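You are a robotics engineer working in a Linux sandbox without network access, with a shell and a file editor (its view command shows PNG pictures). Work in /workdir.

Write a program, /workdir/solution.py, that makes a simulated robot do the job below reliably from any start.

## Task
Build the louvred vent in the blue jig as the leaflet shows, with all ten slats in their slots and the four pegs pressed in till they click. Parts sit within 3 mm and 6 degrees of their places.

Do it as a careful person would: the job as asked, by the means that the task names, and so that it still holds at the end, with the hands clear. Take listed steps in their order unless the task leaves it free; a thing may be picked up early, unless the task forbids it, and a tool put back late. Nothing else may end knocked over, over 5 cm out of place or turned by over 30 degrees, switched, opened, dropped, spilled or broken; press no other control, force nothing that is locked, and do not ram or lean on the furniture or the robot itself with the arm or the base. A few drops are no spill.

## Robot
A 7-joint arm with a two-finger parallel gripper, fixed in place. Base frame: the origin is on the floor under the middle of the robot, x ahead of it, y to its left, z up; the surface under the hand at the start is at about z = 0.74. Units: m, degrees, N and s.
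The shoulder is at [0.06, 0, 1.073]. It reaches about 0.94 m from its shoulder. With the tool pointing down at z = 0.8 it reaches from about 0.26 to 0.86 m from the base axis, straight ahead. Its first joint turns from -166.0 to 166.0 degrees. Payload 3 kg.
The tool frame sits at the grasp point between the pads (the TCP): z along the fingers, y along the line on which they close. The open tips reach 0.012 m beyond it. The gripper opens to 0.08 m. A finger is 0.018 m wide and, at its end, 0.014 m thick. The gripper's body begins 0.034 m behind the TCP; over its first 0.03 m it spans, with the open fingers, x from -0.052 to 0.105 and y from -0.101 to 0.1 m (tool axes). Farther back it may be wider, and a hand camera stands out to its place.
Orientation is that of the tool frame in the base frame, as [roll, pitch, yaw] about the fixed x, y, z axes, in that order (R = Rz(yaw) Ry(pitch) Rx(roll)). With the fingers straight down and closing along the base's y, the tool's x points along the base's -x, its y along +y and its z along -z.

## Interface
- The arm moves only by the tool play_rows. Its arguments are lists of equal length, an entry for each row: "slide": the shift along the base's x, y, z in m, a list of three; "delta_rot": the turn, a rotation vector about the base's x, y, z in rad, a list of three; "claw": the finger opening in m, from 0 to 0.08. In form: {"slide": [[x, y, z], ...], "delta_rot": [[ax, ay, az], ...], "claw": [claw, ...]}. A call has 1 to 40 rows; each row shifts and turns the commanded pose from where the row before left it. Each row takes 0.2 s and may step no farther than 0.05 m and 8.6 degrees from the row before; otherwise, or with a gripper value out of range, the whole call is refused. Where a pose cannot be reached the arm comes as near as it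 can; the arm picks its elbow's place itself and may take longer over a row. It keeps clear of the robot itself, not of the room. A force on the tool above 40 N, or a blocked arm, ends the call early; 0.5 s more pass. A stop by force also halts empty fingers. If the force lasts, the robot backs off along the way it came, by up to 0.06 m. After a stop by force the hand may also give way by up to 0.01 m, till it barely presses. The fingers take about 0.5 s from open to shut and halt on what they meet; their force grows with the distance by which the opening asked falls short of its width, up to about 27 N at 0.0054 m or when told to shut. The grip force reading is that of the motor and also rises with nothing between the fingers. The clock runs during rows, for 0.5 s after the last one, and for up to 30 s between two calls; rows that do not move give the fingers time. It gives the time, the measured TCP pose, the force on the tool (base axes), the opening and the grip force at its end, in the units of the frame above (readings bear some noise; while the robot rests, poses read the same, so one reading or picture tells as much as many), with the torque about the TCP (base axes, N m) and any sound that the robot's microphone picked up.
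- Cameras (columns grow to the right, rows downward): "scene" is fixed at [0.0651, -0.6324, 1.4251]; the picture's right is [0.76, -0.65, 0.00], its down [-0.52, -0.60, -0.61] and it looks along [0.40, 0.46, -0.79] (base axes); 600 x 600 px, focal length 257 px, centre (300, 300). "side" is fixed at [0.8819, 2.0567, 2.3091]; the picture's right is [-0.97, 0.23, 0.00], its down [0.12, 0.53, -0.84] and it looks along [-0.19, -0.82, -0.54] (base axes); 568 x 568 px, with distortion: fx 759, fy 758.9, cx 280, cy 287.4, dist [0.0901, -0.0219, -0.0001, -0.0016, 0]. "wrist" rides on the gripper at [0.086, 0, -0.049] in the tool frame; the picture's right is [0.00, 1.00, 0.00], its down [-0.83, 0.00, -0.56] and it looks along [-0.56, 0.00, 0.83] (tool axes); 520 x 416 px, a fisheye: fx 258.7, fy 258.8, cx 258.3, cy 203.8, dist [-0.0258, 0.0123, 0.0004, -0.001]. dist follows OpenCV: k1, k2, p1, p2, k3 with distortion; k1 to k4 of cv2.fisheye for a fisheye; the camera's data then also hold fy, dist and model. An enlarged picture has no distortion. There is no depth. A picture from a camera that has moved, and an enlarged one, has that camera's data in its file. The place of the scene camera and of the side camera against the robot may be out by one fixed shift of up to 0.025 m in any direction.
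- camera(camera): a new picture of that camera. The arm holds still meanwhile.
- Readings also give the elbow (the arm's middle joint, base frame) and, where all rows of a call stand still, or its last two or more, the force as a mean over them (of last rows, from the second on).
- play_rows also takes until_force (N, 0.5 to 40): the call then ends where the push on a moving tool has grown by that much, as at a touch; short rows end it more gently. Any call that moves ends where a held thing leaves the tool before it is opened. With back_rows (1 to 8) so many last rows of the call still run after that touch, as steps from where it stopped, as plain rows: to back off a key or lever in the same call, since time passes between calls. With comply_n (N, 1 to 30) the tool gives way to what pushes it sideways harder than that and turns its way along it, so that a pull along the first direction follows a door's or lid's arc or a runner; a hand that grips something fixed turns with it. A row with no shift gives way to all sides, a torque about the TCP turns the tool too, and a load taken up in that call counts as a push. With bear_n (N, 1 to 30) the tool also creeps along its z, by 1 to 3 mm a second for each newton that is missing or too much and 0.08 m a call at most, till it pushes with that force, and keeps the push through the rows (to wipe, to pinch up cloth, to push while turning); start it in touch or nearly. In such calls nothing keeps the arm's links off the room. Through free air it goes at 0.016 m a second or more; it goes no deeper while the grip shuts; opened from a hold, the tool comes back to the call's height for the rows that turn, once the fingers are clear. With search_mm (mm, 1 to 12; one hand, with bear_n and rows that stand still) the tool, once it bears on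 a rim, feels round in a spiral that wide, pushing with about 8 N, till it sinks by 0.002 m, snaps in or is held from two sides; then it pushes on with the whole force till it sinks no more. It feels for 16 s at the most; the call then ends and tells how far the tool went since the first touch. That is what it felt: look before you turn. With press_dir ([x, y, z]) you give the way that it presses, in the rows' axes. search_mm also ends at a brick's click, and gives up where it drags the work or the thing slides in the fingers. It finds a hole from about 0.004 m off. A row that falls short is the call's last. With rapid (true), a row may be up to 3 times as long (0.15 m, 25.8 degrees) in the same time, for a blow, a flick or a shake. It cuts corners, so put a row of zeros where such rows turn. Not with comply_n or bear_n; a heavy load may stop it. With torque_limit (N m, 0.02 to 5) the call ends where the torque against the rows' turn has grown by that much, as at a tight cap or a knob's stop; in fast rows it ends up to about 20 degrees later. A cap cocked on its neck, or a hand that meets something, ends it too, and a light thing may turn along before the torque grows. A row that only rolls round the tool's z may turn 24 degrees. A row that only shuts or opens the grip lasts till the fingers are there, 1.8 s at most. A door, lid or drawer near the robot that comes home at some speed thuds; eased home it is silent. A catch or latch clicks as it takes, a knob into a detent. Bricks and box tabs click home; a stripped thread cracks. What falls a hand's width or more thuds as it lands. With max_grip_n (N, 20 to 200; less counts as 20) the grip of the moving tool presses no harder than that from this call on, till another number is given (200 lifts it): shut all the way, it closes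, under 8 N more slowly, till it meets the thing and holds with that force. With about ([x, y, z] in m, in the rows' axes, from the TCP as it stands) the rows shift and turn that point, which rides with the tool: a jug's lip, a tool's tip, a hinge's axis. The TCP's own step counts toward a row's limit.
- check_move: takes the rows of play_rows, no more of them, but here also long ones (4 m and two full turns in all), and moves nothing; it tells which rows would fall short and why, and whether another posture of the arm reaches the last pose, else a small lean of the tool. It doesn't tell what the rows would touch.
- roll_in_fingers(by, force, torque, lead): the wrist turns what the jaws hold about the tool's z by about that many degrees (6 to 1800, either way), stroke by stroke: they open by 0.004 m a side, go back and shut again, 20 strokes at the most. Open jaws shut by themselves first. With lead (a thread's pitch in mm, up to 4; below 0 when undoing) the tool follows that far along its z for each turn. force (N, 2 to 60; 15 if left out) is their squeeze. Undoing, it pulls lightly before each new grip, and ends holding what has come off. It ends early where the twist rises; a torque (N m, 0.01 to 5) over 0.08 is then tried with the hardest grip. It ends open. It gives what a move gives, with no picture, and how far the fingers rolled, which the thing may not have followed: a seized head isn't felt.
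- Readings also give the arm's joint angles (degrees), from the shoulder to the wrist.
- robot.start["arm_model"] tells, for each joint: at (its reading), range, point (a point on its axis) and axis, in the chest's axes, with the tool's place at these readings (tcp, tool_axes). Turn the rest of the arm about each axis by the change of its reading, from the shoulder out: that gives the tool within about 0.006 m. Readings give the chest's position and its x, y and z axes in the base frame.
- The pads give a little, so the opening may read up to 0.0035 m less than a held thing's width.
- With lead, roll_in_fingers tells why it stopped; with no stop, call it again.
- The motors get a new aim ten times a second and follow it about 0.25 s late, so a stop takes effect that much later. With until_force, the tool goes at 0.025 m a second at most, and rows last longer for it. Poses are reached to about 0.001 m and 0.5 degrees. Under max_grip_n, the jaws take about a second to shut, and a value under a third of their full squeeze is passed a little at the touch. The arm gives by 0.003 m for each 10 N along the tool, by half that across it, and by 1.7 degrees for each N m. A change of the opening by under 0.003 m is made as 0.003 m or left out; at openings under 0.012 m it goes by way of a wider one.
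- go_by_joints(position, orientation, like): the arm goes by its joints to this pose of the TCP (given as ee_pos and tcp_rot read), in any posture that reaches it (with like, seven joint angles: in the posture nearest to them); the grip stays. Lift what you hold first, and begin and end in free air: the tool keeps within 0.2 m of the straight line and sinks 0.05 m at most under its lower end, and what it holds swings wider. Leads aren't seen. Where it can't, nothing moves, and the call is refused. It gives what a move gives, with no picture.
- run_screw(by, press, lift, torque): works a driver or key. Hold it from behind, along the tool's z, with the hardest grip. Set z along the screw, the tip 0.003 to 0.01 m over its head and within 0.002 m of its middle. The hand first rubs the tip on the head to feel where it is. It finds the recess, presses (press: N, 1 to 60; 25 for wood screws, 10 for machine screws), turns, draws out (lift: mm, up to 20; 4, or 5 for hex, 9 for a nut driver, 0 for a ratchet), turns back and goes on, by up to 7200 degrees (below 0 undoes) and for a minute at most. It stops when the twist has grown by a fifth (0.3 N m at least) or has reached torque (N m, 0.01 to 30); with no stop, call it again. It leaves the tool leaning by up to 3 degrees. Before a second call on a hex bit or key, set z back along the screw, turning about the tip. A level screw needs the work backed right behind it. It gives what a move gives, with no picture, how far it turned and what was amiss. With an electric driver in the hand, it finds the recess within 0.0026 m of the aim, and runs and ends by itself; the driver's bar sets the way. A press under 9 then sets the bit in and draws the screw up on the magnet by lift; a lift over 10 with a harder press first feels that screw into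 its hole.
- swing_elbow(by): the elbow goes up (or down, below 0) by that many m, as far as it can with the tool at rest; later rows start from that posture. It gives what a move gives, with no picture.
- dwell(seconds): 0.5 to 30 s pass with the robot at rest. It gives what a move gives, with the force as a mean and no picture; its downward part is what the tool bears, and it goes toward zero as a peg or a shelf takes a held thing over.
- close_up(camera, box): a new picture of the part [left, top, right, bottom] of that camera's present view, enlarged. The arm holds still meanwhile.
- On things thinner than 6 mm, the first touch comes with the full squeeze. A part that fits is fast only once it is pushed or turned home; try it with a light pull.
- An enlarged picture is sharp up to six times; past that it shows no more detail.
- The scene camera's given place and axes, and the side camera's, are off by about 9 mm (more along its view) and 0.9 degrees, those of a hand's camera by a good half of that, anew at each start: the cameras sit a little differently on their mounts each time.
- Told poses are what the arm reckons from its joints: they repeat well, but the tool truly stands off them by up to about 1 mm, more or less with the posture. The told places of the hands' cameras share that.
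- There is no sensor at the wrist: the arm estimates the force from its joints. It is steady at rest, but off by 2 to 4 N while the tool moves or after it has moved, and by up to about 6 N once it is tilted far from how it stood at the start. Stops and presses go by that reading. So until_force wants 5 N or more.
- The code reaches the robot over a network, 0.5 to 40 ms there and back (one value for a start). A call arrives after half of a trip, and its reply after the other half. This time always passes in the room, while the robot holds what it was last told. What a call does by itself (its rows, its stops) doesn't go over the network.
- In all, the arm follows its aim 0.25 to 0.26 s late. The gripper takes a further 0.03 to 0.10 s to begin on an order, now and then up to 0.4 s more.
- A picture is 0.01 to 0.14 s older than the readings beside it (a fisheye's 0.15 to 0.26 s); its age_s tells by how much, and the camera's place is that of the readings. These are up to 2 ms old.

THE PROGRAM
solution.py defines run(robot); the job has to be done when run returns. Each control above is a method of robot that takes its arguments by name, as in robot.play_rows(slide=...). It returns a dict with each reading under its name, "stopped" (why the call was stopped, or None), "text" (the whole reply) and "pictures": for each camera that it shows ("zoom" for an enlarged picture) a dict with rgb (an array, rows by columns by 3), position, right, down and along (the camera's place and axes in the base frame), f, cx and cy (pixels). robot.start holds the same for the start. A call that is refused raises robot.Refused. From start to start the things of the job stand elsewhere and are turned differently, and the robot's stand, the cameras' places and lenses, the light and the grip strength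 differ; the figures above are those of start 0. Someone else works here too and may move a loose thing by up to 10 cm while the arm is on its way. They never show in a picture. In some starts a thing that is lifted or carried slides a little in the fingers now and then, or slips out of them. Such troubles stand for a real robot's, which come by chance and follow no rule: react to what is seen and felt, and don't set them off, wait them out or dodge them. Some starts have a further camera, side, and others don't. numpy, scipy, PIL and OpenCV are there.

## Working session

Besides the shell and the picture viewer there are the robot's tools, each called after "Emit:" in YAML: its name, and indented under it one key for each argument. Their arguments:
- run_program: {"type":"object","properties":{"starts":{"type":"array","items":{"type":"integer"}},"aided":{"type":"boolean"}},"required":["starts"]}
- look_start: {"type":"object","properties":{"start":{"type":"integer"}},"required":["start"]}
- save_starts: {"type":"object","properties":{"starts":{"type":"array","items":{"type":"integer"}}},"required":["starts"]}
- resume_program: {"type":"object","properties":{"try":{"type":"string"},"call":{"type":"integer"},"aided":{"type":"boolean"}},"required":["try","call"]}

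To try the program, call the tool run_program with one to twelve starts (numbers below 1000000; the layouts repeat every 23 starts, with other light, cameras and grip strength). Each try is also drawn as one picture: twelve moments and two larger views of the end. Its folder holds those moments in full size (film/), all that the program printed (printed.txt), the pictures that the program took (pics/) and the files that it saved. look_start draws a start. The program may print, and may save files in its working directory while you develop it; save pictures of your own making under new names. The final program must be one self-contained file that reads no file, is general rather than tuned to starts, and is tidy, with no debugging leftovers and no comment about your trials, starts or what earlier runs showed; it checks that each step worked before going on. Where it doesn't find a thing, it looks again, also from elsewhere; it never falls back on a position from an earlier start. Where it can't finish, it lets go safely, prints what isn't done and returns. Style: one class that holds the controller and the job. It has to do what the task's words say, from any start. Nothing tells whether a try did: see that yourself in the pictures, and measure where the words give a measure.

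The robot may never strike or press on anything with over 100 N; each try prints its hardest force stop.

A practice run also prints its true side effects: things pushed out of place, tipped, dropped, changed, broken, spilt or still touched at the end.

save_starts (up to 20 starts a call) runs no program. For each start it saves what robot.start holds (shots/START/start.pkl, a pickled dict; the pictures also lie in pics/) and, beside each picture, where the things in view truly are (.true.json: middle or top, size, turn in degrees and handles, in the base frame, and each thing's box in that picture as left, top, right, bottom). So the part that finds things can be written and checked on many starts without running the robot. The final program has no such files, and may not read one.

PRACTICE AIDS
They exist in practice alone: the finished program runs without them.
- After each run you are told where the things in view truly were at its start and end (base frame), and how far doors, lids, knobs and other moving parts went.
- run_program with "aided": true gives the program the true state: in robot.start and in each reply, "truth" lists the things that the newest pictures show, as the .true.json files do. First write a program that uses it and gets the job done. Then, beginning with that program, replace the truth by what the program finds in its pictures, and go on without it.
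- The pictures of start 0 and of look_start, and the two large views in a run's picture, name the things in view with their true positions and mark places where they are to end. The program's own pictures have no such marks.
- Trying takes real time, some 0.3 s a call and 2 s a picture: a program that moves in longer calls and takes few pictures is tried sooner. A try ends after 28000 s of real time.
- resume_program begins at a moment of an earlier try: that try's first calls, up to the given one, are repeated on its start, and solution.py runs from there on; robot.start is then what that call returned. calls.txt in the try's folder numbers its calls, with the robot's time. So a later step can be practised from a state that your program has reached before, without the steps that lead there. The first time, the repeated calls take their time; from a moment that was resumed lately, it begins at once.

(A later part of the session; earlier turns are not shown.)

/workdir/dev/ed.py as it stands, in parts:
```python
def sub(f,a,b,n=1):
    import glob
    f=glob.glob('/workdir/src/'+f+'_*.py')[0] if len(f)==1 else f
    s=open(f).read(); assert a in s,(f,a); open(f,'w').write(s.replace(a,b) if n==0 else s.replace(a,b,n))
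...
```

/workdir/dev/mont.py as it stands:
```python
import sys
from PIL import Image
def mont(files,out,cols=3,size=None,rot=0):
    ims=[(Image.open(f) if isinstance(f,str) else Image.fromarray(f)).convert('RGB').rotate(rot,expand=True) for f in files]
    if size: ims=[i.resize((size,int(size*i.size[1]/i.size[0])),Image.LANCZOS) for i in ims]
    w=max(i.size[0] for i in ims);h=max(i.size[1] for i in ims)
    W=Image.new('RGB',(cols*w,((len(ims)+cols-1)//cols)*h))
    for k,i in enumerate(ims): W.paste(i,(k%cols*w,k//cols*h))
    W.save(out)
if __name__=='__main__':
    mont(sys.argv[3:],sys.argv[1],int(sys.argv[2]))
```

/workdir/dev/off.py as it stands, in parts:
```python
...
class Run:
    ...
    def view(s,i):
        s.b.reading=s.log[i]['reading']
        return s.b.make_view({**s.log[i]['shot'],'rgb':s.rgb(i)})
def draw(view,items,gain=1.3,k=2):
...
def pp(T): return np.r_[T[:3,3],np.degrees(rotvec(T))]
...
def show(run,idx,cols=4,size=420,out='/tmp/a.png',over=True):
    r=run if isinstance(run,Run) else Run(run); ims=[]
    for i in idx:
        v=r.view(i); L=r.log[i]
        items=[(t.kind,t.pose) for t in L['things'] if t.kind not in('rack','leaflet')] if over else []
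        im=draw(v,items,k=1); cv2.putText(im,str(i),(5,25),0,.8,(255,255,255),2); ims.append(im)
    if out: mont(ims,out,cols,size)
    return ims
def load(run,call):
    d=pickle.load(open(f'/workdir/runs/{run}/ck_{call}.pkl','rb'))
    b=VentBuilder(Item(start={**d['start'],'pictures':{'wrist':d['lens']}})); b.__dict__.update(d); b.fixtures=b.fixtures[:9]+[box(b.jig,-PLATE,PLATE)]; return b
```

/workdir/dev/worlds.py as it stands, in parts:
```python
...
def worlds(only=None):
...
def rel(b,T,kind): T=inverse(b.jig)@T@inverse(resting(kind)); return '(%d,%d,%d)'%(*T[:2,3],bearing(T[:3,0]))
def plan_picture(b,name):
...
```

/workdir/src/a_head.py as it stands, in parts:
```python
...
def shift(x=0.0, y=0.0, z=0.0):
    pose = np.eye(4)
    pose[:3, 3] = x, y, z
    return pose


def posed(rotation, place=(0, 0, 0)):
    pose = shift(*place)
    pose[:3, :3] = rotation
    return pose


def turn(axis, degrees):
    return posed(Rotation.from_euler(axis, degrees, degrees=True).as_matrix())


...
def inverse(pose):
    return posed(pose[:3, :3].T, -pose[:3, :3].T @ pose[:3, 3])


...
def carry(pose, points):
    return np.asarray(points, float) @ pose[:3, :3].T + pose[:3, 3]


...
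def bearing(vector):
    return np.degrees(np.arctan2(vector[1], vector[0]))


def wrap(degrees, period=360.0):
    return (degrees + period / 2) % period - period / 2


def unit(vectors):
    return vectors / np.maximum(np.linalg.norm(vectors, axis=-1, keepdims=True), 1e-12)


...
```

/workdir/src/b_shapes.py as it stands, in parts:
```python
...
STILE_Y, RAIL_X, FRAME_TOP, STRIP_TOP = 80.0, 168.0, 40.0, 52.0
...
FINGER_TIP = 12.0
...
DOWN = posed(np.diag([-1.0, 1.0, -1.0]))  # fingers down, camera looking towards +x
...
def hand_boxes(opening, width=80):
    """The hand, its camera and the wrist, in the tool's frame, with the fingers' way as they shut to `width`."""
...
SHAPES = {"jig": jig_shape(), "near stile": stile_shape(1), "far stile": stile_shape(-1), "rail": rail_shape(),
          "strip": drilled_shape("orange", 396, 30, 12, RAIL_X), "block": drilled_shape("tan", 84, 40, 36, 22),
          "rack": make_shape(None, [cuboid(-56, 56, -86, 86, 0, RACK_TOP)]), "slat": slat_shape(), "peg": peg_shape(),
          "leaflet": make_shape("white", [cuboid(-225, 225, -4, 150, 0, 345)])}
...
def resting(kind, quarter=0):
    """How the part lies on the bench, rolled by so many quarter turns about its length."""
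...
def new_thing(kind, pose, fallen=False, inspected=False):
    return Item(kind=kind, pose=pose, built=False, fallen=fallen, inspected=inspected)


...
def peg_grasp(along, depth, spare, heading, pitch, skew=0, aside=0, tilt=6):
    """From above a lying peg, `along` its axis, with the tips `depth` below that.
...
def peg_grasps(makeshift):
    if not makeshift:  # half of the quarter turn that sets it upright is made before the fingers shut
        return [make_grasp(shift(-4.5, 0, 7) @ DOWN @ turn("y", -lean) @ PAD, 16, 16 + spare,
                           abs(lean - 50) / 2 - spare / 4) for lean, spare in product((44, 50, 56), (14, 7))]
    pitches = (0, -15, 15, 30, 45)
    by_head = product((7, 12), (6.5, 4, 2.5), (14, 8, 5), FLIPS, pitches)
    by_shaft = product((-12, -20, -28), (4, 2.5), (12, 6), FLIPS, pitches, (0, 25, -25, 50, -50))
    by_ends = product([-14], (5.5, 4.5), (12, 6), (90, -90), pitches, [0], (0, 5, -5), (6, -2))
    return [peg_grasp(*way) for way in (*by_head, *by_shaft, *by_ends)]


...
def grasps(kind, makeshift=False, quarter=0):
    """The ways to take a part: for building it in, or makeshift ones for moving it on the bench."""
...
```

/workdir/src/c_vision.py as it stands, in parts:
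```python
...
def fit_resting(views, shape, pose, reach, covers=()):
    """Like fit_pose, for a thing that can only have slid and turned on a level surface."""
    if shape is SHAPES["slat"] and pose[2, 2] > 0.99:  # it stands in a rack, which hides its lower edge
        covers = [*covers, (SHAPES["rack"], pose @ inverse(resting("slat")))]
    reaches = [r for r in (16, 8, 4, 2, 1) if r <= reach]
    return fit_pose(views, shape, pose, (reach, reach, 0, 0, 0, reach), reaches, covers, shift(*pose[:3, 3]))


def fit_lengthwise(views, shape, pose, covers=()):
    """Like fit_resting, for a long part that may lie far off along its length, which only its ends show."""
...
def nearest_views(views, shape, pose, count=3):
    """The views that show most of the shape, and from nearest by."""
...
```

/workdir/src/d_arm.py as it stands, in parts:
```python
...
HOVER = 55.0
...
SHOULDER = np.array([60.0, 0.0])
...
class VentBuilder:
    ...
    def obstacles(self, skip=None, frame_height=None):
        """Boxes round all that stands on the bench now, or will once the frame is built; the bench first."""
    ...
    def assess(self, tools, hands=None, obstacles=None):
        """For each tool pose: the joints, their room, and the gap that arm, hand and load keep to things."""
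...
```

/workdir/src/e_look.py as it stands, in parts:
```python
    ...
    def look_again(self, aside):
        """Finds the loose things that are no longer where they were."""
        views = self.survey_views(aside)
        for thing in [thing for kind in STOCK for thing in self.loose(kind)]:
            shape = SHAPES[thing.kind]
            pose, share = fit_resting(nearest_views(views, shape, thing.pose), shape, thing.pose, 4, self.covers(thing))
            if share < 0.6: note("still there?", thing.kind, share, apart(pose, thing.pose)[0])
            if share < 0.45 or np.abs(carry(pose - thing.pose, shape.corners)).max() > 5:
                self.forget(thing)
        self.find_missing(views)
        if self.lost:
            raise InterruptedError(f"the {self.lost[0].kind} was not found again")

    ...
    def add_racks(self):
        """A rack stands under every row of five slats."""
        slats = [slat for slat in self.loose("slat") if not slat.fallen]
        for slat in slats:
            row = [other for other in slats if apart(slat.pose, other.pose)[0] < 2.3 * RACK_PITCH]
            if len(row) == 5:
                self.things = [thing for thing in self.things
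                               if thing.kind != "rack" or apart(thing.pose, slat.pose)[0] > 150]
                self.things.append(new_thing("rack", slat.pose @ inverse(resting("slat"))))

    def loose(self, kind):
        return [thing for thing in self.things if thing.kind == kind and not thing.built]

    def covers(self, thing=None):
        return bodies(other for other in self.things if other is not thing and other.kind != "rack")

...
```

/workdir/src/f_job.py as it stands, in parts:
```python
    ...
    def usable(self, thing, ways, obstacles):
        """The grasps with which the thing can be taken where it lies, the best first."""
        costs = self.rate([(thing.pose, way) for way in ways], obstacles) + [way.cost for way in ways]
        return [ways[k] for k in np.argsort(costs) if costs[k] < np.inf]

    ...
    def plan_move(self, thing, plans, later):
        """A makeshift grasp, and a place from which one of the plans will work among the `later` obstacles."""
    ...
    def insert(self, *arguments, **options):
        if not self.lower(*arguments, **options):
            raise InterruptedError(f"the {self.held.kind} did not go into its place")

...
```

View /tmp/a.png

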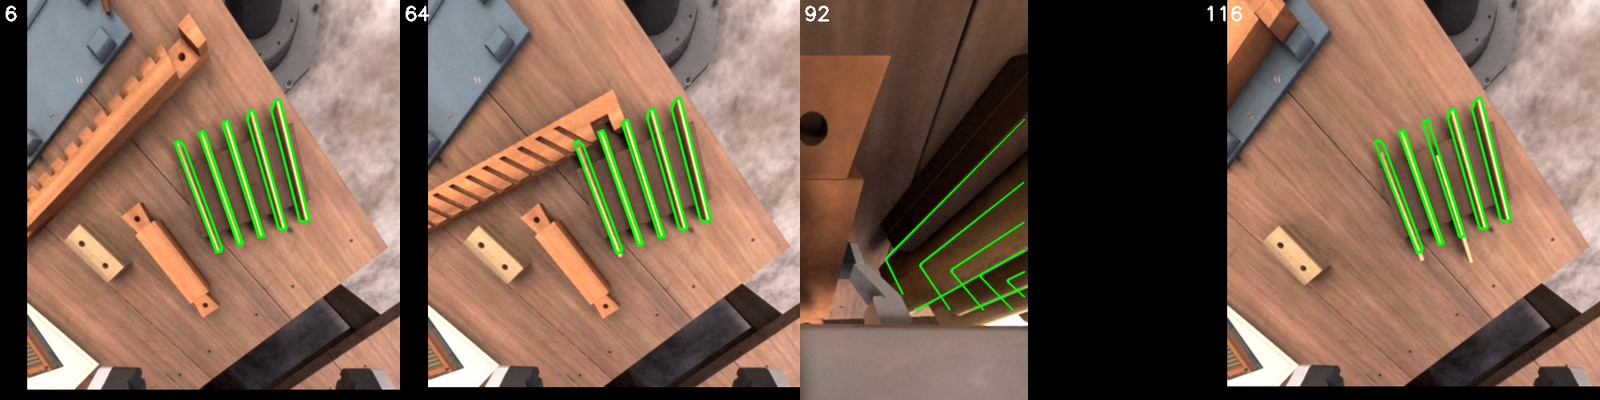

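```bash
cd /workdir; cat dev/ed.py; python3 - <<'E'
import sys; sys.path.insert(0,'dev')
s=open('src/e_look.py').read()
s=s.replace("pose, share = fit_resting(nearest_views(views, shape, thing.pose), shape, thing.pose, 4, self.covers(thing))","pose, share = fit_lengthwise(nearest_views(views, shape, thing.pose), shape, thing.pose, self.covers(thing))")
s=s.replace("""                self.things.append(new_thing("rack", slat.pose @ inverse(resting("slat"))))""","""                middle = posed(slat.pose[:3, :3], np.mean([other.pose[:3, 3] for other in row], 0))
                self.things.append(new_thing("rack", middle @ inverse(resting("slat"))))""")
open('src/e_look.py','w').write(s)
E
cat dev/worlds.py | head -50; cat > /tmp/t.py <<'E'
exec(open('/workdir/dev/off.py').read())
ims=show('041_start34',[24,35,36,37],out=None)
r=Run('041_start34'); b=load('041_start34',50)
t=min(b.loose('peg'),key=lambda t:np.linalg.norm((inverse(b.jig)@t.pose)[:2,3]-(420,228)))
vs=[]
for i in range(2,12):
    v=r.view(i); v.n=i; vs.append(v)
v=nearest_views(vs,SHAPES['peg'],t.pose,1)[0]
ims.append(draw(v,[(x.kind,x.pose) for x in b.things],k=1))
ims.append(cv2.imread('runs/041_start34/pics/000_scene.png')[...,::-1].copy())
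print(t.pose[:3,3], np.hypot(*t.pose[:2,3]-SHOULDER))
mont(ims,'/tmp/a.png',3,480)
E
python3 /tmp/t.py
```

```text
def sub(f,a,b,n=1):
    import glob
    f=glob.glob('/workdir/src/'+f+'_*.py')[0] if len(f)==1 else f
    s=open(f).read(); assert a in s,(f,a); open(f,'w').write(s.replace(a,b) if n==0 else s.replace(a,b,n))
def redef(f,name,text):
    "replace a function or method"
    import glob,re
    f=glob.glob('/workdir/src/'+f+'_*.py')[0]; s=open(f).read()
    m=re.search(r'^( *)def '+name+r'\(',s,re.M); assert m,name
    e=re.compile(r'\n+(?=^ {0,%d}\S)|\n*\Z'%len(m.group(1)),re.M).search(s,m.end())
    open(f,'w').write(s[:m.start()]+text.strip('\n')+s[e.start():] if text.strip() else s[:m.start()]+s[e.end():])
exec(open('/workdir/dev/off.py').read())
def worlds(only=None):
    f='/workdir/dev/worlds.pkl'
    if not os.path.exists(f):
        W={}
        for s,d in [(0,'010_start0')]+[(s,f'016_start{s}') for s in (2,4,6,8,9,10)]:
            ck=min(glob.glob('/workdir/runs/'+d+'/ck_*.pkl'),key=lambda f:int(f.split('_')[-1][:-4])); W[s]=pickle.load(open(ck,'rb'))
        for s in (1,3,5,7,11,12):
            r=Run(f'009_start{s}'); b=r.b
            views=[r.view(i) for i in range(len(r.log)-10,len(r.log))]
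            b.fixtures = [box(b.jig, c.min(0), c.max(0)) for c in SHAPES["jig"].solids]; b.find_leaflet(views); b.take_stock(views)
            W[s]={k:v for k,v in b.__dict__.items() if k not in('robot','reading','start')}; W[s]['start']=r.d['start']
        pickle.dump(W,open(f,'wb'))
    W=pickle.load(open(f,'rb'))
    for s in sorted(W):
        if only and s not in only: continue
        d=W[s]; b=VentBuilder(Item(start={**d['start'],'pictures':{'wrist':d['lens']}})); b.__dict__.update(d); b.held=None; b.fixtures=b.fixtures[:9]+[box(b.jig,-PLATE,PLATE)]; [t.__dict__.setdefault(k,False) for t in b.things for k in ('fallen','inspected')]; yield s,b
def rel(b,T,kind): T=inverse(b.jig)@T@inverse(resting(kind)); return '(%d,%d,%d)'%(*T[:2,3],bearing(T[:3,0]))
def plan_picture(b,name):
    im=np.full((330,660,3),255,np.uint8); J=inverse(b.jig)
    P=lambda p:(carry(J,p)[...,:2]*(.5,-.5)+(330,200)).astype(np.int32)
    for o in b.obstacles()[1:]:
        c=np.array([o[:,3]+o[:,:3]@(o[:,4]*s) for s in product((1,-1),repeat=3)])
        cv2.polylines(im,[cv2.convexHull(P(c))],True,(255,0,0) if abs(o[:,4].max()-30)<.1 else (0,0,0),1)
    for t in b.loose('peg'): cv2.circle(im,tuple(int(v) for v in P(carry(t.pose,(0,0,8)))),4,(255,0,0),-1)
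    for r in (260,860): cv2.polylines(im,[P(ring(0,0,740,r,200))],True,(0,160,255),1)
    cv2.putText(im,str(name),(5,25),0,.8,(0,0,0),2); return im
[923.19 171.1  747.87] 879.984528111582
```

View /tmp/a.png

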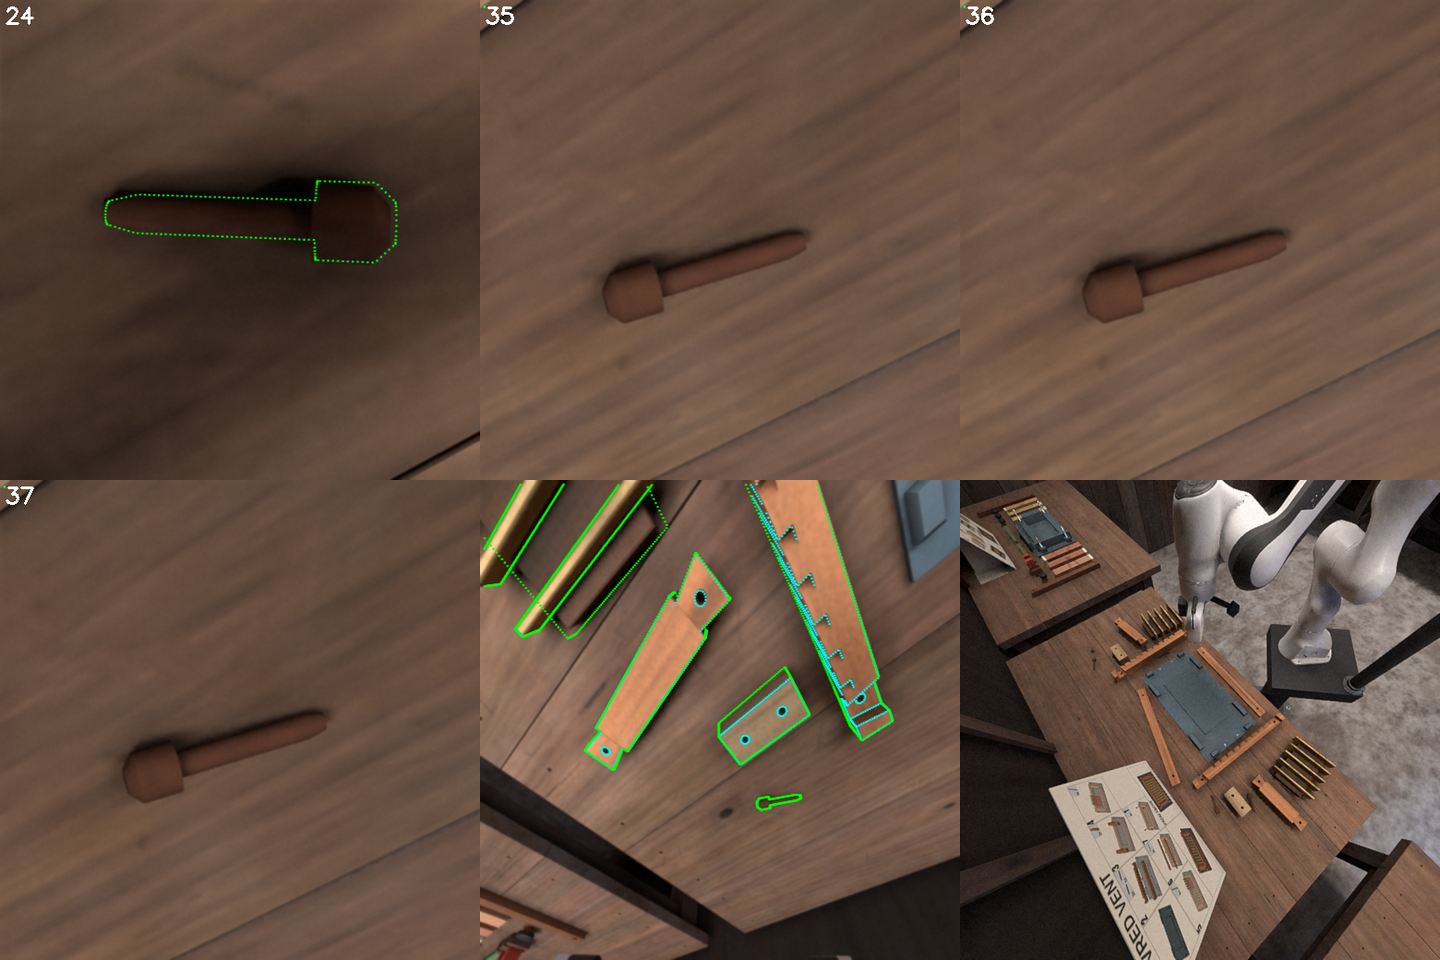

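```bash
cd /workdir; cat dev/plansim.py; grep -a -h -A1 'pick peg' runs/*/notes.txt | grep -a -v '^--' | paste - - | grep -a -E '\) (66|72) \(' | sed 's/share.*) \(66\|72\) /\1 /' | cut -c1-120 | sort | uniq | head -30; echo; grep -a -H -A1 'pick peg' runs/*start11/notes.txt runs/040_start34/notes.txt | grep -a -v '^--' | paste - - | head -3 | cut -c1-250
```

```text
exec(open('/workdir/dev/worlds.py').read())
for name,b in worlds([int(a) for a in sys.argv[1:]]):
    t0=time.time(); out=[]; J=b.jig
    def rel(T,kind): T=inverse(J)@T@inverse(resting(kind)); return '(%d,%d,%d)'%(*T[:2,3],bearing(T[:3,0]))
    def aside(t,plans,later):
        p=b.plan_move(t,plans,later); out.append(f"{k}:{t.kind}{rel(t.pose,t.kind)}->"+(f"{rel(p.target,t.kind)}w{p.grasp.width:.0f}{'' if p.grasp.lifts else 'drag'}" if p else 'X'))
        if p: t.pose=p.target
        return p
    b.move_aside=aside
    both=lambda T:[T,T@turn('z',180)]
    steps=[('far stile',[J@shift(0,80)]),('near stile',[J@shift(0,-80)])]+[('rail',both(J@shift(x*168)@turn('z',90))) for x in (-1,1)]
    steps+=[('slat',both(J@shift(x,0,20)@turn('z',90)@turn('x',40)@shift(0,-.5,16.2)@turn('x',-10)@shift(z=18))) for x in SLOT_X]
    steps+=[('strip',both(J@shift(0,y*80,40))) for y in (-1,1)]+[('peg',[J@shift(x*168,y*80,75)@turn('z',a) for a in range(0,360,15)]) for x in (-1,1) for y in (-1,1)]
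    for k,(kind,targets) in enumerate(steps):
        if k in (0,1,2,4,14): b.make_room()
        t=min(b.loose(kind),key=lambda t:apart(t.pose,targets[0])[0]); ob=b.obstacles(t)
        plans=b.deliveries(grasps(kind),targets,ob); p=b.best_plan(t,plans,ob)
        if not p and aside(t,plans,ob): p=b.best_plan(t,plans,ob)
        if not p: out.append(f'FAIL {k} {kind} {len(plans)}')
        t.pose=targets[0]@shift(z={'slat':0,'peg':-23}.get(kind,0)); t.built=True
        if kind=='slat': t.pose=b.slot(k-4)
    print(name,round(time.time()-t0),*out)
[100] pick peg 39 72 (-6.46 0 -13.32 -64.84 -64.84 72.01)	[109]   grip 58.3 (-1.02 0.33 -0.05 0.1 -0.21 -0.11) [-1.5, 0.
[103] pick peg 32 66 (-9.41 -4.12 -14.33 -76.98 -59.61 56.96)	[110]   grip 58.5 (0.1 0.22 -0.22 0.17 0.08 0.12) [0.3, -1
[103] pick peg 32 72 (-7.46 -5 -13.22 -64.84 -64.84 72.01)	[109]   grip 58.6 (0.19 0.08 0.1 -0.14 -0.13 -0.12) [-1.1, 0.
[104] pick peg 32 72 (-6.46 0 -13.32 64.84 -64.84 -72.01)	[113]   grip 58.3 (-0.23 0.33 0.7 -0 0 -0.02) [-0.6, -0.3, -0.
[105] pick peg 39 72 (-7.46 -5 -13.22 -64.84 -64.84 72.01)	[105] SETBACK the peg is no longer where it was
[106] pick peg 30 72 (-6.29 -5 -13.42 -64.84 -64.84 72.01)	[113]   grip 58.6 (-0.13 -0.29 0.04 -0.12 -0.12 0.05) [-0.4, 
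[106] pick peg 32 66 (-9.41 -4.12 -14.33 -76.98 -59.61 56.96)	[115]   grip 58.4 (-0.3 -0.09 -0.26 -0.03 0.12 -0.15) [-0.
[108] pick peg 32 72 (-7.46 0 -13.22 64.84 -64.84 -72.01)	[117]   grip 58.1 (-0.16 -0.08 0.24 -0.08 -0.07 -0.02) [-1.3, 
[124] pick peg 45 66 (-7.46 0 -13.22 64.84 -64.84 -72.01)	[133]   grip 58.6 (0.05 0.65 -0.21 -0.08 0.04 0.12) [0.0, 1.4,
[127] pick peg 36 72 (-7.46 -5 -13.22 -64.84 -64.84 72.01)	[136]   grip 58.4 (0.41 -0.32 0.23 -0.23 -0.12 0.15) [0.6, 0.
[131] pick peg 50 72 (-7.46 -5 -13.22 -64.84 -64.84 72.01)	[131] SETBACK the peg is no longer where it was
[139] pick peg 39 72 (-7.46 -5 -13.22 -64.84 -64.84 72.01)	[146]   grip 58.4 (0.21 -0.17 -0.2 -0.21 0.09 -0.2) [-0.9, 0.
[51] pick peg 24 72 (-7.46 0 -13.22 64.84 -64.84 -72.01)	[57]   grip 58.4 (-0.07 0.23 -0.22 0.07 -0.08 -0.21) [-1.0, 0.1
[51] pick peg 24 72 (-9.37 -0.88 -13.02 -56.5 -75.86 82.21)	[60]   grip 58.2 (0.12 -0.39 0.05 -0.15 0.01 0.17) [0.3, -0.
[52] pick peg 24 72 (-10.34 -6.7 -12.91 77.81 -42.12 -50.53)	[61]   grip 14.5 (0.41 0.21 -0.93 0.24 0.24 -0.23) [-0.8, 0
[52] pick peg 24 72 (-7.46 0 -13.22 64.84 -64.84 -72.01)	[59]   grip 58.4 (-0.74 -0.8 -0.11 0.27 -0.2 -0.17) [-0.7, -0.3
[52] pick peg 24 72 (-9.37 -0.88 -13.02 71.93 -53.58 -61.43)	[59]   grip 58.3 (-0.09 0.18 -0.28 0.03 -0.01 -0.04) [0.3, 
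[53] pick peg 24 66 (-9.37 -0.88 -13.02 71.93 -53.58 -61.43)	[61]   grip 58.4 (-0.36 0.12 -0.17 0.12 0.1 0.06) [-0.1, -1
[53] pick peg 24 66 (-9.37 -0.88 -13.02 71.93 -53.58 -61.43)	[61]   grip 58.6 (-0.15 -0.16 -0.05 -0.05 -0 -0.03) [-0.7, 
[53] pick peg 24 66 (-9.37 -0.88 -13.02 71.93 -53.58 -61.43)	[62]   grip 58.4 (-0.6 0.54 -0.25 0.02 -0.1 -0.02) [0.4, -1
[53] pick peg 24 72 (-7.46 0 -13.22 64.84 -64.84 -72.01)	[62]   grip 58.5 (0.15 0.12 0.06 0.08 0.18 -0.09) [2.2, 0.5, 0.
[53] pick peg 24 72 (-9.37 -0.88 -13.02 71.93 -53.58 -61.43)	[62]   grip 58.3 (-0.11 0.52 -0.06 0.15 -0.12 -0.23) [1.8, 
[74] pick peg 27 72 (-6.29 0 -13.42 -64.84 -64.84 72.01)	[83]   grip 58.5 (0.16 0.02 0.03 -0.02 0.24 0.02) [-0.7, 1.4, -
[76] pick peg 28 72 (-7.46 -5 -13.22 -64.84 -64.84 72.01)	[85]   grip 58.5 (0.42 0.04 -0.22 0.01 -0.09 0.06) [-1.7, -1.7
[79] pick peg 28 72 (-7.46 -5 -13.22 -64.84 -64.84 72.01)	[79] SETBACK the peg is no longer where it was
[80] pick peg 28 72 (-6.46 0 -13.32 -64.84 -64.84 72.01)	[89]   grip 58.3 (-0.02 0.55 -0.08 -0 0.09 -0.06) [-0.5, 0.4, 1
[91] pick peg 31 66 (-7.46 0 -13.22 64.84 -64.84 -72.01)	[98]   grip 58.6 (0.18 0.08 -0.04 -0.17 -0.05 0.06) [0.7, -0.5,

runs/019_start11/notes.txt:[54] pick peg 24 share 0.94 0.93 (0.09 -0.71 0.87 0.59 0 -0.06) 30 (-7.42 0 7.88 0 -75 0)	runs/019_start11/notes.txt-[61]   grip 14.7 (-0.79 -0.08 -0.85 -0.12 0 -0.07) [-0.1, -1.0, 2.5]
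runs/019_start11/notes.txt:[78] pick peg 28 share 1.0 1.0 (0.01 0.34 0.09 0.21 -0 -0.02) 38 (-11.42 0.67 -27.43 -42.48 -69.9 32.6)	runs/019_start11/notes.txt-[84]   grip 6.4 (-0.32 0.15 -0.58 -0.13 -0.09 -0.15) [2.0, -1.3, 3.1]
runs/019_start11/notes.txt:[156] pick peg 42 share 0.1 0.1 (-0.41 0.76 -2.69 -8.73 0 1.34) 30 (-9.5 0 7 -127.28 -0 127.28)	runs/019_start11/notes.txt-[156] SETBACK the peg is no longer where it was
```

```bash
cd /workdir; cat > /tmp/t.py <<'E'
exec(open('/workdir/dev/off.py').read())
for w in grasps('peg',True):
    if w.width==60 and w.opening==72:
        p=pp(w.pose@DOWN)
        if any(np.abs(p[:4]-q).max()<.1 for q in [(-10.34,-6.7,-12.91,77.81),(-9.41,-4.12,-14.33,-76.98),(-9.37,-0.88,-13.02,71.93),(-7.46,-5,-13.22,-64.84),(-6.46,0,-13.32,-64.84),(-6.29,-5,-13.42,-64.84)]):
            print(p, carry(inverse(w.pose),(0,0,-44)))
for w in grasps('peg',True):
    if w.width==60 and w.opening==72 and pp(w.pose@DOWN)[3]>0: print(round(w.cost), carry(inverse(w.pose),(0,0,-44))[[0,2]].round(1),end='; ')
E
python3 /tmp/t.py
```

```text
[ -6.46   0.   -13.32 -64.84 -64.84  72.01] [ 0.   29.84  9.64]
[ -7.46  -5.   -13.22 -64.84 -64.84  72.01] [-5.   29.84 10.64]
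[ -9.41  -4.12 -14.33 -76.98 -59.61  56.96] [-6.15 29.98  7.02]
[ -9.37  -0.88 -13.02  71.93 -53.58 -61.43] [ -2.4  -29.84  12.36]
[-10.34  -6.7  -12.91  77.81 -42.12 -50.53] [ -0.96 -29.84  15.07]
31 [0.  9.6]; 31 [0.  5.5]; 36 [-5.   9.6]; 36 [-5.   5.5]; 36 [5.  9.6]; 36 [5.  5.5]; 35 [ 2.1 11.4]; 35 [1.1 7.4]; 40 [-2.7 12.7]; 40 [-3.8  8.6]; 40 [ 7.  10.1]; 40 [5.9 6.1]; 35 [-2.1 11.4]; 35 [-1.1  7.4]; 40 [-7.  10.1]; 40 [-5.9  6.1]; 40 [ 2.7 12.7]; 40 [3.8 8.6]; 39 [-4.8 11.7]; 39 [-2.7  8.1]; 44 [-9.1  9.2]; 44 [-7.   5.6]; 44 [-0.5 14.2]; 44 [ 1.6 10.6]; 43 [-7.1 10.5]; 43 [-4.2  7.6]; 48 [-10.7   7. ]; 48 [-7.7  4. ]; 48 [-3.6 14.1]; 48 [-0.6 11.1]; 32 [ 0.  10.6]; 32 [0.  6.5]; 37 [-5.  10.6]; 37 [-5.   6.5]; 37 [ 5.  10.6]; 37 [5.  6.5]; 36 [ 2.4 12.4]; 36 [1.3 8.3]; 41 [-2.4 13.7]; 41 [-3.5  9.6]; 41 [ 7.2 11.1]; 41 [6.1 7. ]; 36 [-2.4 12.4]; 36 [-1.3  8.3]; 41 [-7.2 11.1]; 41 [-6.1  7. ]; 41 [ 2.4 13.7]; 41 [3.5 9.6]; 40 [-5.3 12.6]; 40 [-3.2  8.9]; 45 [-9.6 10.1]; 45 [-7.5  6.4]; 45 [-1.  15.1]; 45 [ 1.1 11.4]; 44 [-7.8 11.2]; 44 [-4.9  8.3]; 49 [-11.4   7.7]; 49 [-8.4  4.7]; 49 [-4.3 14.8]; 49 [-1.3 11.8]; 
```

```bash
cd /workdir; python3 - <<'E'
import sys; sys.path.insert(0,'dev')
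from ed import *
sub('b','''    pitches = (0, -15, 15, 30, 45)
''','''    pitches = (0, -15, 15, 30, 45, 58)
''')
sub('b','''    return [peg_grasp(*way) for way in (*by_head, *by_shaft, *by_ends)]
''','''    ways = [peg_grasp(*way) for way in (*by_head, *by_shaft, *by_ends)]
    points = [np.abs(carry(inverse(way.pose), (0, 0, SHAPES["peg"].low[2]))) for way in ways]
    return [way for way, (x, _, z) in zip(ways, points) if way.width < 60 or (x < 8 and z < FINGER_TIP + 0.5)]
''')
E
cat > /tmp/t.py <<'E'
exec(open('/workdir/dev/off.py').read())
for ck in (50,881):
    b=load('041_start34',ck if ck==50 else max(int(f.split('_')[-1][:-4]) for f in glob.glob('runs/041_start34/ck_*')))
    t=min(b.loose('peg'),key=lambda t:np.linalg.norm((inverse(b.jig)@t.pose)[:2,3]-(420,228)))
    later=b.obstacles(t,STRIP_TOP); plans=[Item(grasp=way,cost=way.cost) for way in grasps('peg')]
    for more in (0,10,20,40):
        p0=t.pose; t.pose=shift(*more*unit(t.pose[:2,3]-SHOULDER))@t.pose
        t0=time.time(); p=b.plan_move(t,plans,later); print(np.hypot(*t.pose[:2,3]-SHOULDER), p and (p.grasp.width,p.grasp.opening,p.grasp.cost,(t.pose@p.grasp.pose)[:3,2]), time.time()-t0); t.pose=p0
E
python3 /tmp/t.py; for s in 23 24 25; do echo == $s; grep -a -e DROP -e SETB -e inspect -e rerack -e 'roll over' -e 'move aside' runs/041_start$s/notes.txt | tail -12 | cut -c1-150; done
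```

```text
879.984528111582 None 0.8377459049224854
889.984528111582 None 0.7056431770324707
899.9845281115819 None 0.7164371013641357
919.984528111582 None 0.7347095012664795
904.0623577379323 None 0.7684168815612793
914.0623577379323 None 0.823279857635498
924.0623577379323 None 0.7997353076934814
944.0623577379323 None 0.7927484512329102
== 23
[260] SETBACK the rail slipped out of the fingers
[290] inspect rail 72 0.93 (329.02 24.67 -8.8 -0 -0 169.95) 0 from (328 26 -8.8 -0 -0 167.88)
[477] DROP slat 16 28
[479] SETBACK the slat slipped out of the fingers
[509] inspect slat 121 0.88 (143.46 5.22 42.98 64.78 82.35 76.81) 1 from (142 6 42.2 60.79 81.11 81.11)
[509] rerack 32 None
[509] move aside slat (143.46 5.22 42.98 64.78 82.35 76.81) (264.5 75.16 -5.8 62.36 79.11 79.11)
[522] inspect slat 125 0.58 (242.31 90.01 -5.93 72.14 75.64 68.15) 1 from (253.17 83.76 -5.79 58.51 83.88 83.89)
[522] rerack 32 (-419.87 -92.01 77.7 -19.59 -88.44 -19.59)
[530] SETBACK something is in the way at the slat
[553] rerack 32 (-419.87 -92.01 77.7 -19.59 -88.44 -19.59)
[562] SETBACK the slat was not caught by the fingers
== 24
[72] move aside peg (273.52 -21.64 -0.85 56.23 69.83 -62.44) (303.88 22.42 -0.85 12.95 83.28 -14.38)
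[164] move aside rail (-453.62 196.62 -8.8 0 -0 177.43) (-473.62 161.98 -8.8 0 0 117.43)
[353] DROP slat 1 4
[355] SETBACK the slat slipped out of the fingers
[384] inspect slat 92 0.78 (392.81 -72.74 19.07 -0.25 0.15 4.14) 0 from (394 -72 21.2 -0 -0 6.04)
[559] DROP strip 12 36
[561] SETBACK the strip slipped out of the fingers
[592] inspect strip 140 0.74 (0.03 -85.72 29.35 -1.13 -172.15 -46.23) 2 from (-1.37 -80.58 38.55 0.01 -0.1 179.93)
[597] move aside strip (-0.29 -79.71 18.97 2.73 -46.49 173.12) None
[708] SETBACK the strip did not go into its place
[744] move aside strip (-0.29 -79.71 18.97 2.73 -46.49 173.12) None
[842] SETBACK the strip did not go into its place
== 25
[542] inspect slat 143 0.86 (-447.86 -75.8 77.27 -120.2 -13.51 -120.33) 3 from (-448.08 -75.99 77.86 10.62 -89.65 10.75)
[542] rerack 32 (-439.43 -108.4 21.2 -21.53 178.71 0)
[572] inspect slat 149 0.74 (-439.91 -107.63 20.78 21.59 -177.85 -8.28) 2 from (-439.12 -108.64 22.85 21.35 -178.7 -0.01)
[782] DROP strip 1 5
[811] DROP strip 10 12
[813] SETBACK the strip slipped out of the fingers
[845] inspect strip 209 0.97 (0.34 77.04 42.38 -113.71 0.16 0.31) 3 from (0.43 78.6 40.27 0 -0.07 0.03)
[845] roll over strip 1 46.8 5 0.0 (0 220 -8.8 0 0 -0)
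[860] SETBACK the strip was not caught by the fingers
[892] inspect strip 224 0.94 (0.1 77.27 46.42 125.78 -0.34 -0.08) 1 from (0.31 88.03 37.56 66.29 0.28 -0.14)
[892] roll over strip 1 46.8 5 0.0 (0.14 221.18 -8.8 -0 0 -0.28)
[907] SETBACK the strip was not caught by the fingers
```

```bash
cd /workdir; ls shots | tr '\n' ' '; cat > /tmp/t.py <<'E'
exec(open('/workdir/dev/worlds.py').read())
for n,b in worlds():
    print(n,[int(np.hypot(*t.pose[:2,3]-SHOULDER)) for t in b.loose('peg')],[int(np.hypot(*t.pose[:2,3]-SHOULDER)) for t in b.loose('rail')], pp(b.jig)[[0,1,2,5]].round(), b.start['chest position'][2])
for d in sorted(glob.glob('runs/04[01]_*')):
    b=load(d[5:],min(int(f.split('_')[-1][:-4]) for f in glob.glob(d+'/ck_*')))
    print(d,[int(np.hypot(*t.pose[:2,3]-SHOULDER)) for t in b.loose('peg')],[int(np.hypot(*t.pose[:2,3]-SHOULDER)) for t in b.loose('rail')], pp(b.jig)[[0,1,2,5]].round(), b.start['chest position'][2])
b=load('041_start34',50); print(b.start['arm_model']['range'])
for lean in (0,15,22,30,38,45,58,65):
    rs=np.arange(760,1000,4); T=[shift(60+r,0,b.bench+12)@turn('y',-lean)@DOWN for r in rs]
    j,room,gap=b.assess(T,hand_boxes(20)[:8],b.obstacles()[:1]); k=np.nonzero(room>=0)[0][-1]; print(lean,rs[k],j[k].round(),gap[k].round())
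E
python3 /tmp/t.py
```

```text
0 1 10 11 12 13 14 15 16 17 18 19 2 3 4 5 6 7 8 9 0 [825, 584, 615, 742] [506, 734] [ 444. -210.  749.  -90.] 1.0728
1 [806, 693, 793, 605] [762, 866] [464. 378. 749. -45.] 1.073
2 [578, 428, 589, 758] [837, 704] [ 495. -110.  749.  -90.] 1.0731
3 [746, 488, 768, 688] [637, 794] [499. 272. 749. -45.] 1.0729
4 [760, 509, 536, 815] [745, 552] [ 445. -110.  749.  -90.] 1.073
5 [690, 791, 551, 589] [750, 548] [ 495. -160.  749.  -90.] 1.073
6 [641, 664, 676, 855] [579, 747] [ 495. -110.  749.  -90.] 1.0731
7 [649, 257, 586, 620] [755, 686] [ 445. -110.  749.  -90.] 1.073
8 [887, 707, 678, 695] [861, 529] [ 495. -160.  749.  -90.] 1.0728
9 [641, 698, 700, 581] [867, 562] [ 496. -110.  749.  -90.] 1.073
10 [674, 550, 675, 601] [876, 610] [495. -60. 749. -90.] 1.0731
11 [878, 746, 670, 569] [651, 731] [463. 308. 749. -45.] 1.0731
12 [733, 671, 756, 320] [663, 624] [495. -60. 749. -90.] 1.0729
13 [646, 668, 852, 581] [514, 818] [ 495. -210.  749.  -90.] 1.0731
14 [801, 683, 704, 620] [698, 613] [495. -60. 749. -90.] 1.073
15 [817, 735, 655, 714] [788, 608] [498. 272. 749. -45.] 1.0729
16 [692, 359, 602, 539] [493, 796] [ 445. -211.  749.  -90.] 1.073
17 [526, 627, 492, 692] [582, 677] [445. -59. 749. -90.] 1.0729
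18 [754, 871, 613, 627] [767, 479] [ 445. -211.  749.  -90.] 1.073
19 [640, 648, 825, 585] [603, 720] [ 446. -160.  749.  -90.] 1.0731
runs/040_start23 [825, 584, 615, 742] [507, 734] [ 445. -210.  749.  -90.] 1.0728
runs/040_start24 [695, 807, 793, 605] [763, 867] [464. 379. 749. -45.] 1.0729
runs/040_start25 [578, 589, 758, 428] [836, 704] [ 495. -110.  749.  -90.] 1.0731
runs/040_start32 [698, 640, 580, 699] [562, 866] [ 496. -110.  749.  -90.] 1.073
runs/040_start34 [880, 747, 672, 569] [652, 732] [464. 308. 748. -45.] 1.073
runs/040_start35 [755, 732, 670, 319] [623, 663] [494. -60. 749. -90.] 1.073
runs/041_start23 [825, 584, 615, 742] [507, 734] [ 445. -210.  749.  -90.] 1.0728
runs/041_start24 [695, 807, 793, 605] [762, 867] [464. 379. 749. -45.] 1.0729
runs/041_start25 [578, 757, 428, 589] [836, 703] [ 495. -110.  749.  -90.] 1.0731
runs/041_start32 [698, 640, 580, 700] [562, 866] [ 496. -110.  749.  -90.] 1.073
runs/041_start34 [879, 747, 671, 569] [652, 732] [464. 308. 748. -45.] 1.073
runs/041_start35 [755, 732, 670, 319] [623, 663] [494. -60. 749. -90.] 1.073
[[-164.0, 164.0], [-99.0, 99.0], [-164.0, 164.0], [6.0, 174.0], [-164.0, 164.0], [-33.0, 179.0], [-209.0, 119.0]]
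0 792 [ 0. 76. -0. 42.  0. 62.  0.] 40.0
15 840 [ 0. 81. -0. 38.  0. 46.  0.] 23.0
22 856 [ 0. 82. -0. 39.  0. 37.  0.] 9.0
30 868 [ 0. 82. -0. 42.  0. 26.  0.] -6.0
38 880 [ 0. 86. -0. 39.  0. 17.  0.] -22.0
45 884 [ 0. 88. -0. 38.  0.  8.  0.] -35.0
58 876 [  0.  91.  -0.  41.   0. -10.   0.] -57.0
65 868 [  0.  95.  -0.  39.   0. -19.   0.] -67.0
```

```bash
cd /workdir; ls -d runs/*start11 runs/*start34 runs/*start8 runs/*start18; for f in runs/*start11 runs/040_start34; do grep -a -H -A3 'move aside peg (4[12]' $f/notes.txt | head -5 | cut -c6-220; done; cat > /tmp/t.py <<'E'
exec(open('/workdir/dev/worlds.py').read())
for n,b in [*worlds([6,8,11,13,18]),(34,load('041_start34',50))]:
    t=max(b.loose('peg'),key=lambda t:np.hypot(*t.pose[:2,3]-SHOULDER)); out=t.pose[:2,3]-SHOULDER
    ways=grasps('peg',True); j,room,gap=b.assess([t.pose@w.pose for w in ways],np.array([w.boxes for w in ways]),b.obstacles(t))
    ok=b.usable(t,ways,b.obstacles(t))
    print(n,np.hypot(*out).round(),'head dir vs radial',wrap(bearing(t.pose[:3,2])-bearing(out)).round(),len(ok),(room>=0).sum(),'normal',len(b.usable(t,grasps('peg'),b.obstacles(t))))
    for w in ok[:4]:
        k=[i for i,x in enumerate(ways) if x is w][0]; T=t.pose@w.pose
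        print('   ',w.width,w.opening,round(w.cost),pp(w.pose@DOWN).round(),'lean',np.degrees(np.arccos(-T[2,2])).round(),j[k].round(),room[k].round(1),gap[k].round(1))
E
python3 /tmp/t.py
```

```text
runs/009_start11
runs/016_start8
runs/019_start11
runs/020_start11
runs/030_start18
runs/030_start8
runs/035_start18
runs/036_start18
runs/038_start8
runs/040_start34
runs/041_start34
019_start11/notes.txt:[52] move aside peg (420.43 228.67 -0.85 22.79 81.76 -25.31) None
019_start11/notes.txt-[52] move aside peg (-347.06 189.18 -0.85 -110.99 17.4 123.26) (-310.4 197.94 -0.9 13.03 83.27 -14.53)
019_start11/notes.txt-[54] pick peg 24 share 0.94 0.93 (0.09 -0.71 0.87 0.59 0 -0.06) 30 (-7.42 0 7.88 0 -75 0)
019_start11/notes.txt-[61]   grip 14.7 (-0.79 -0.08 -0.85 -0.12 0 -0.07) [-0.1, -1.0, 2.5]

040_start34/notes.txt:[51] move aside peg (420.71 228.93 -0.85 21.94 81.93 -24.37) None
040_start34/notes.txt-[51] move aside peg (-347.98 189.55 -0.85 -110.39 18.35 122.61) (-321 187.73 -0.85 -8.15 83.72 9.05)
040_start34/notes.txt-[53] pick peg 24 share 0.99 0.99 (0 0.73 0.03 -0.51 -0 0.05) 30 (-7.96 0 7.84 0 -84 0)
040_start34/notes.txt-[62]   grip 14.8 (0.49 -0.53 0.27 0.15 0.18 0.15) [-1.0, 0.2, 1.6]

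6 856.0 head dir vs radial 41.0 16 142 normal 0
    8 29 51 [ -12.    1.  -12. -132.  -16.   85.] lean 30.0 [ -58.   74.   19.   59.  -12.   21. -198.] 11.4 4.3
    8 29 49 [ -11.    1.  -12. -132.  -16.   85.] lean 30.0 [ -58.   74.   19.   59.  -12.   21. -198.] 11.3 2.9
    8 23 54 [ -12.    1.  -12. -132.  -16.   85.] lean 30.0 [ -58.   74.   19.   59.  -12.   21. -198.] 11.4 4.3
    8 23 53 [ -11.    1.  -12. -132.  -16.   85.] lean 30.0 [ -58.   74.   19.   59.  -12.   21. -198.] 11.3 2.9
8 888.0 head dir vs radial -58.0 0 38 normal 0
11 879.0 head dir vs radial -87.0 0 26 normal 0
13 852.0 head dir vs radial 23.0 106 273 normal 0
    16 30 6 [ -11.    0.    6. -151.   -0.   98.] lean 30.0 [ -54.   80.   25.   49.  -15.   27. -205.] 3.7 4.5
    16 30 8 [ -13.    0.    7. -151.   -0.   98.] lean 30.0 [ -54.   80.   25.   50.  -15.   27. -205.] 3.8 6.0
    16 24 8 [ -11.    0.    6. -151.   -0.   98.] lean 30.0 [ -54.   80.   25.   49.  -15.   27. -205.] 3.7 4.5
    16 30 4 [  -9.    0.    6. -151.   -0.   98.] lean 30.0 [ -53.   80.   25.   49.  -15.   27. -205.] 3.5 2.0
18 872.0 head dir vs radial -96.0 0 30 normal 0
34 880.0 head dir vs radial -86.0 0 26 normal 0grep: runs/009_start11/notes.txt: No such file or directory
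```

```bash
cd /workdir; for f in 020_start11 040_start34 030_start8 038_start8 030_start18 036_start18; do echo == $f $(grep -a CHECKPOINT runs/$f/notes.txt | tail -1); grep -a -A2 'move aside peg (-\?[345].* 2[0-9][0-9]\..*[^e]$' runs/$f/notes.txt | head -6 | cut -c1-150; done; cat > /tmp/t.py <<'E'
exec(open('/workdir/dev/worlds.py').read())
ims=[]
for n,b in worlds([8,11,18]):
    ims.append(plan_picture(b,n))
    t=max(b.loose('peg'),key=lambda t:np.hypot(*t.pose[:2,3]-SHOULDER)); out=t.pose[:2,3]-SHOULDER
    ways=grasps('peg',True); ob=b.obstacles(t,STRIP_TOP); j,room,gap=b.assess([t.pose@w.pose for w in ways],np.array([w.boxes for w in ways]),ob)
    _,room2,gap2=b.assess([shift(z=HOVER)@t.pose@w.pose for w in ways],np.array([w.boxes for w in ways]),ob)
    ok=b.usable(t,ways,ob)
    print(n,rel(b,t.pose,'peg'),np.hypot(*out).round(),len(ok))
    seen=set()
    for k in np.argsort(-gap):
        w=ways[k]; T=t.pose@w.pose; key=(w.width,*pp(w.pose@DOWN)[3:].round())
        if room[k]>=0 and key not in seen:
            seen.add(key); print('   ',w.width,w.opening,round(w.cost),pp(w.pose@DOWN).round(),'lean',np.degrees(np.arccos(-T[2,2])).round(),j[k].round(),room[k].round(1),room2[k].round(1),gap[k].round(1))
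mont(ims,'/tmp/a.png',3,520)
E
python3 /tmp/t.py
```

```text
== 020_start11
== 040_start34 [370] CHECKPOINT setback 370 t 800.9
== 030_start8 [410] CHECKPOINT setback 410 t 816.7
[78] move aside peg (-394.61 219.99 -0.85 76.29 56.73 -84.73) (-421.52 240.18 -0.66 113.49 13.23 -126.08)
[80]    drift (41 48 -24 92 25 46 22) (20 44 -0 93 -0 43 37)
[81] pick peg 28 share 0.92 0.92 (-0.03 -0.08 -0.24 0.16 -0 -0.02) 30 (-7.96 0 7.84 -120.44 -0 133.77)
--
[192] move aside peg (360.45 283.73 -0.85 2.94 83.96 -3.27) (236.84 206.87 -0.88 24.88 81.35 -27.62)
[194] pick peg 61 share 0.68 0.69 (-0 0.11 -0 1.5 0 -0.16) 29 (-12.51 -1.02 -28.88 140.83 -11.55 -67.17)
== 038_start8 [490] CHECKPOINT right rail 490 t 971.5
== 030_start18 [358] CHECKPOINT setback 358 t 715.4
== 036_start18 [625] CHECKPOINT near stile 625 t 1313.2
8 (346,284,-3) 888.0 6
    8 23 63 [-13.  -1. -29. 141. -12. -67.] lean 45.0 [ -27.   83.  -14.   41.  -38.   27. -106.] 3.3 14.2 2.6
    8 40 85 [-12.  -1. -28. 111. -28. -72.] lean 30.0 [ -33.   83.   -3.   38.   -6.   29. -164.] 0.3 12.5 2.6
    8 23 64 [-12.  -1. -21. 147.  -8. -51.] lean 58.0 [-25.  85. -21.  41. -59.  23. -81.] 2.8 14.1 -4.5
    8 46 80 [-12.  -2. -12. 119. -20. -57.] lean 45.0 [ -31.   83.  -10.   46.   -9.    7. -156.] 8.2 19.6 -13.9
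    8 46 86 [-12.  -2. -21. 124. -14. -43.] lean 58.0 [ -22.   90.  -28.   47.    8.   -9. -153.] 9.0 20.6 -53.4
11 (408,235,-31) 879.0 2
    60 72 44 [-10.  -2. -13.  83. -31. -39.] lean 45.0 [  11.   83.    2.   49.    2.    4. -185.] 10.6 21.5 0.9
    60 66 47 [-10.  -2. -14.  86. -37. -34.] lean 46.0 [  16.   83.   -8.   48.   -7.    4. -173.] 10.5 21.4 -4.4
    60 66 48 [-10.  -7. -14.  82. -48. -45.] lean 31.0 [  14.   83.   -4.   39.   -8.   28. -175.] 1.3 13.2 -4.4
    60 72 47 [ -9.  -3. -14.  88. -27. -24.] lean 58.0 [  17.   90.  -11.   44.    4.  -11. -180.] 5.6 19.1 -35.1
18 (494,131,-60) 872.0 6
    60 72 44 [-10.  -2. -13.  83. -31. -39.] lean 45.0 [ -50.   81.   -9.   52.   -7.    3. -161.] 14.1 23.9 2.0
    60 66 42 [ -9.  -2. -13.  78. -42. -51.] lean 30.0 [ -53.   84.   -2.   38.   -4.   28. -169.] 0.4 12.7 1.5
    60 66 48 [-10.  -7. -14.  82. -48. -45.] lean 31.0 [ -50.   82.   -6.   42.  -14.   29. -161.] 3.7 14.2 -4.0
    60 66 51 [ -9.   3. -14.  86. -37. -34.] lean 46.0 [ -47.   83.  -15.   47.  -17.    8. -150.] 8.9 19.7 -5.0
    60 66 55 [ -9.  -8. -14.  88. -27. -24.] lean 58.0 [ -36.   89.  -34.   53.   14.  -11. -160.] 9.9 20.4 -35.6
```

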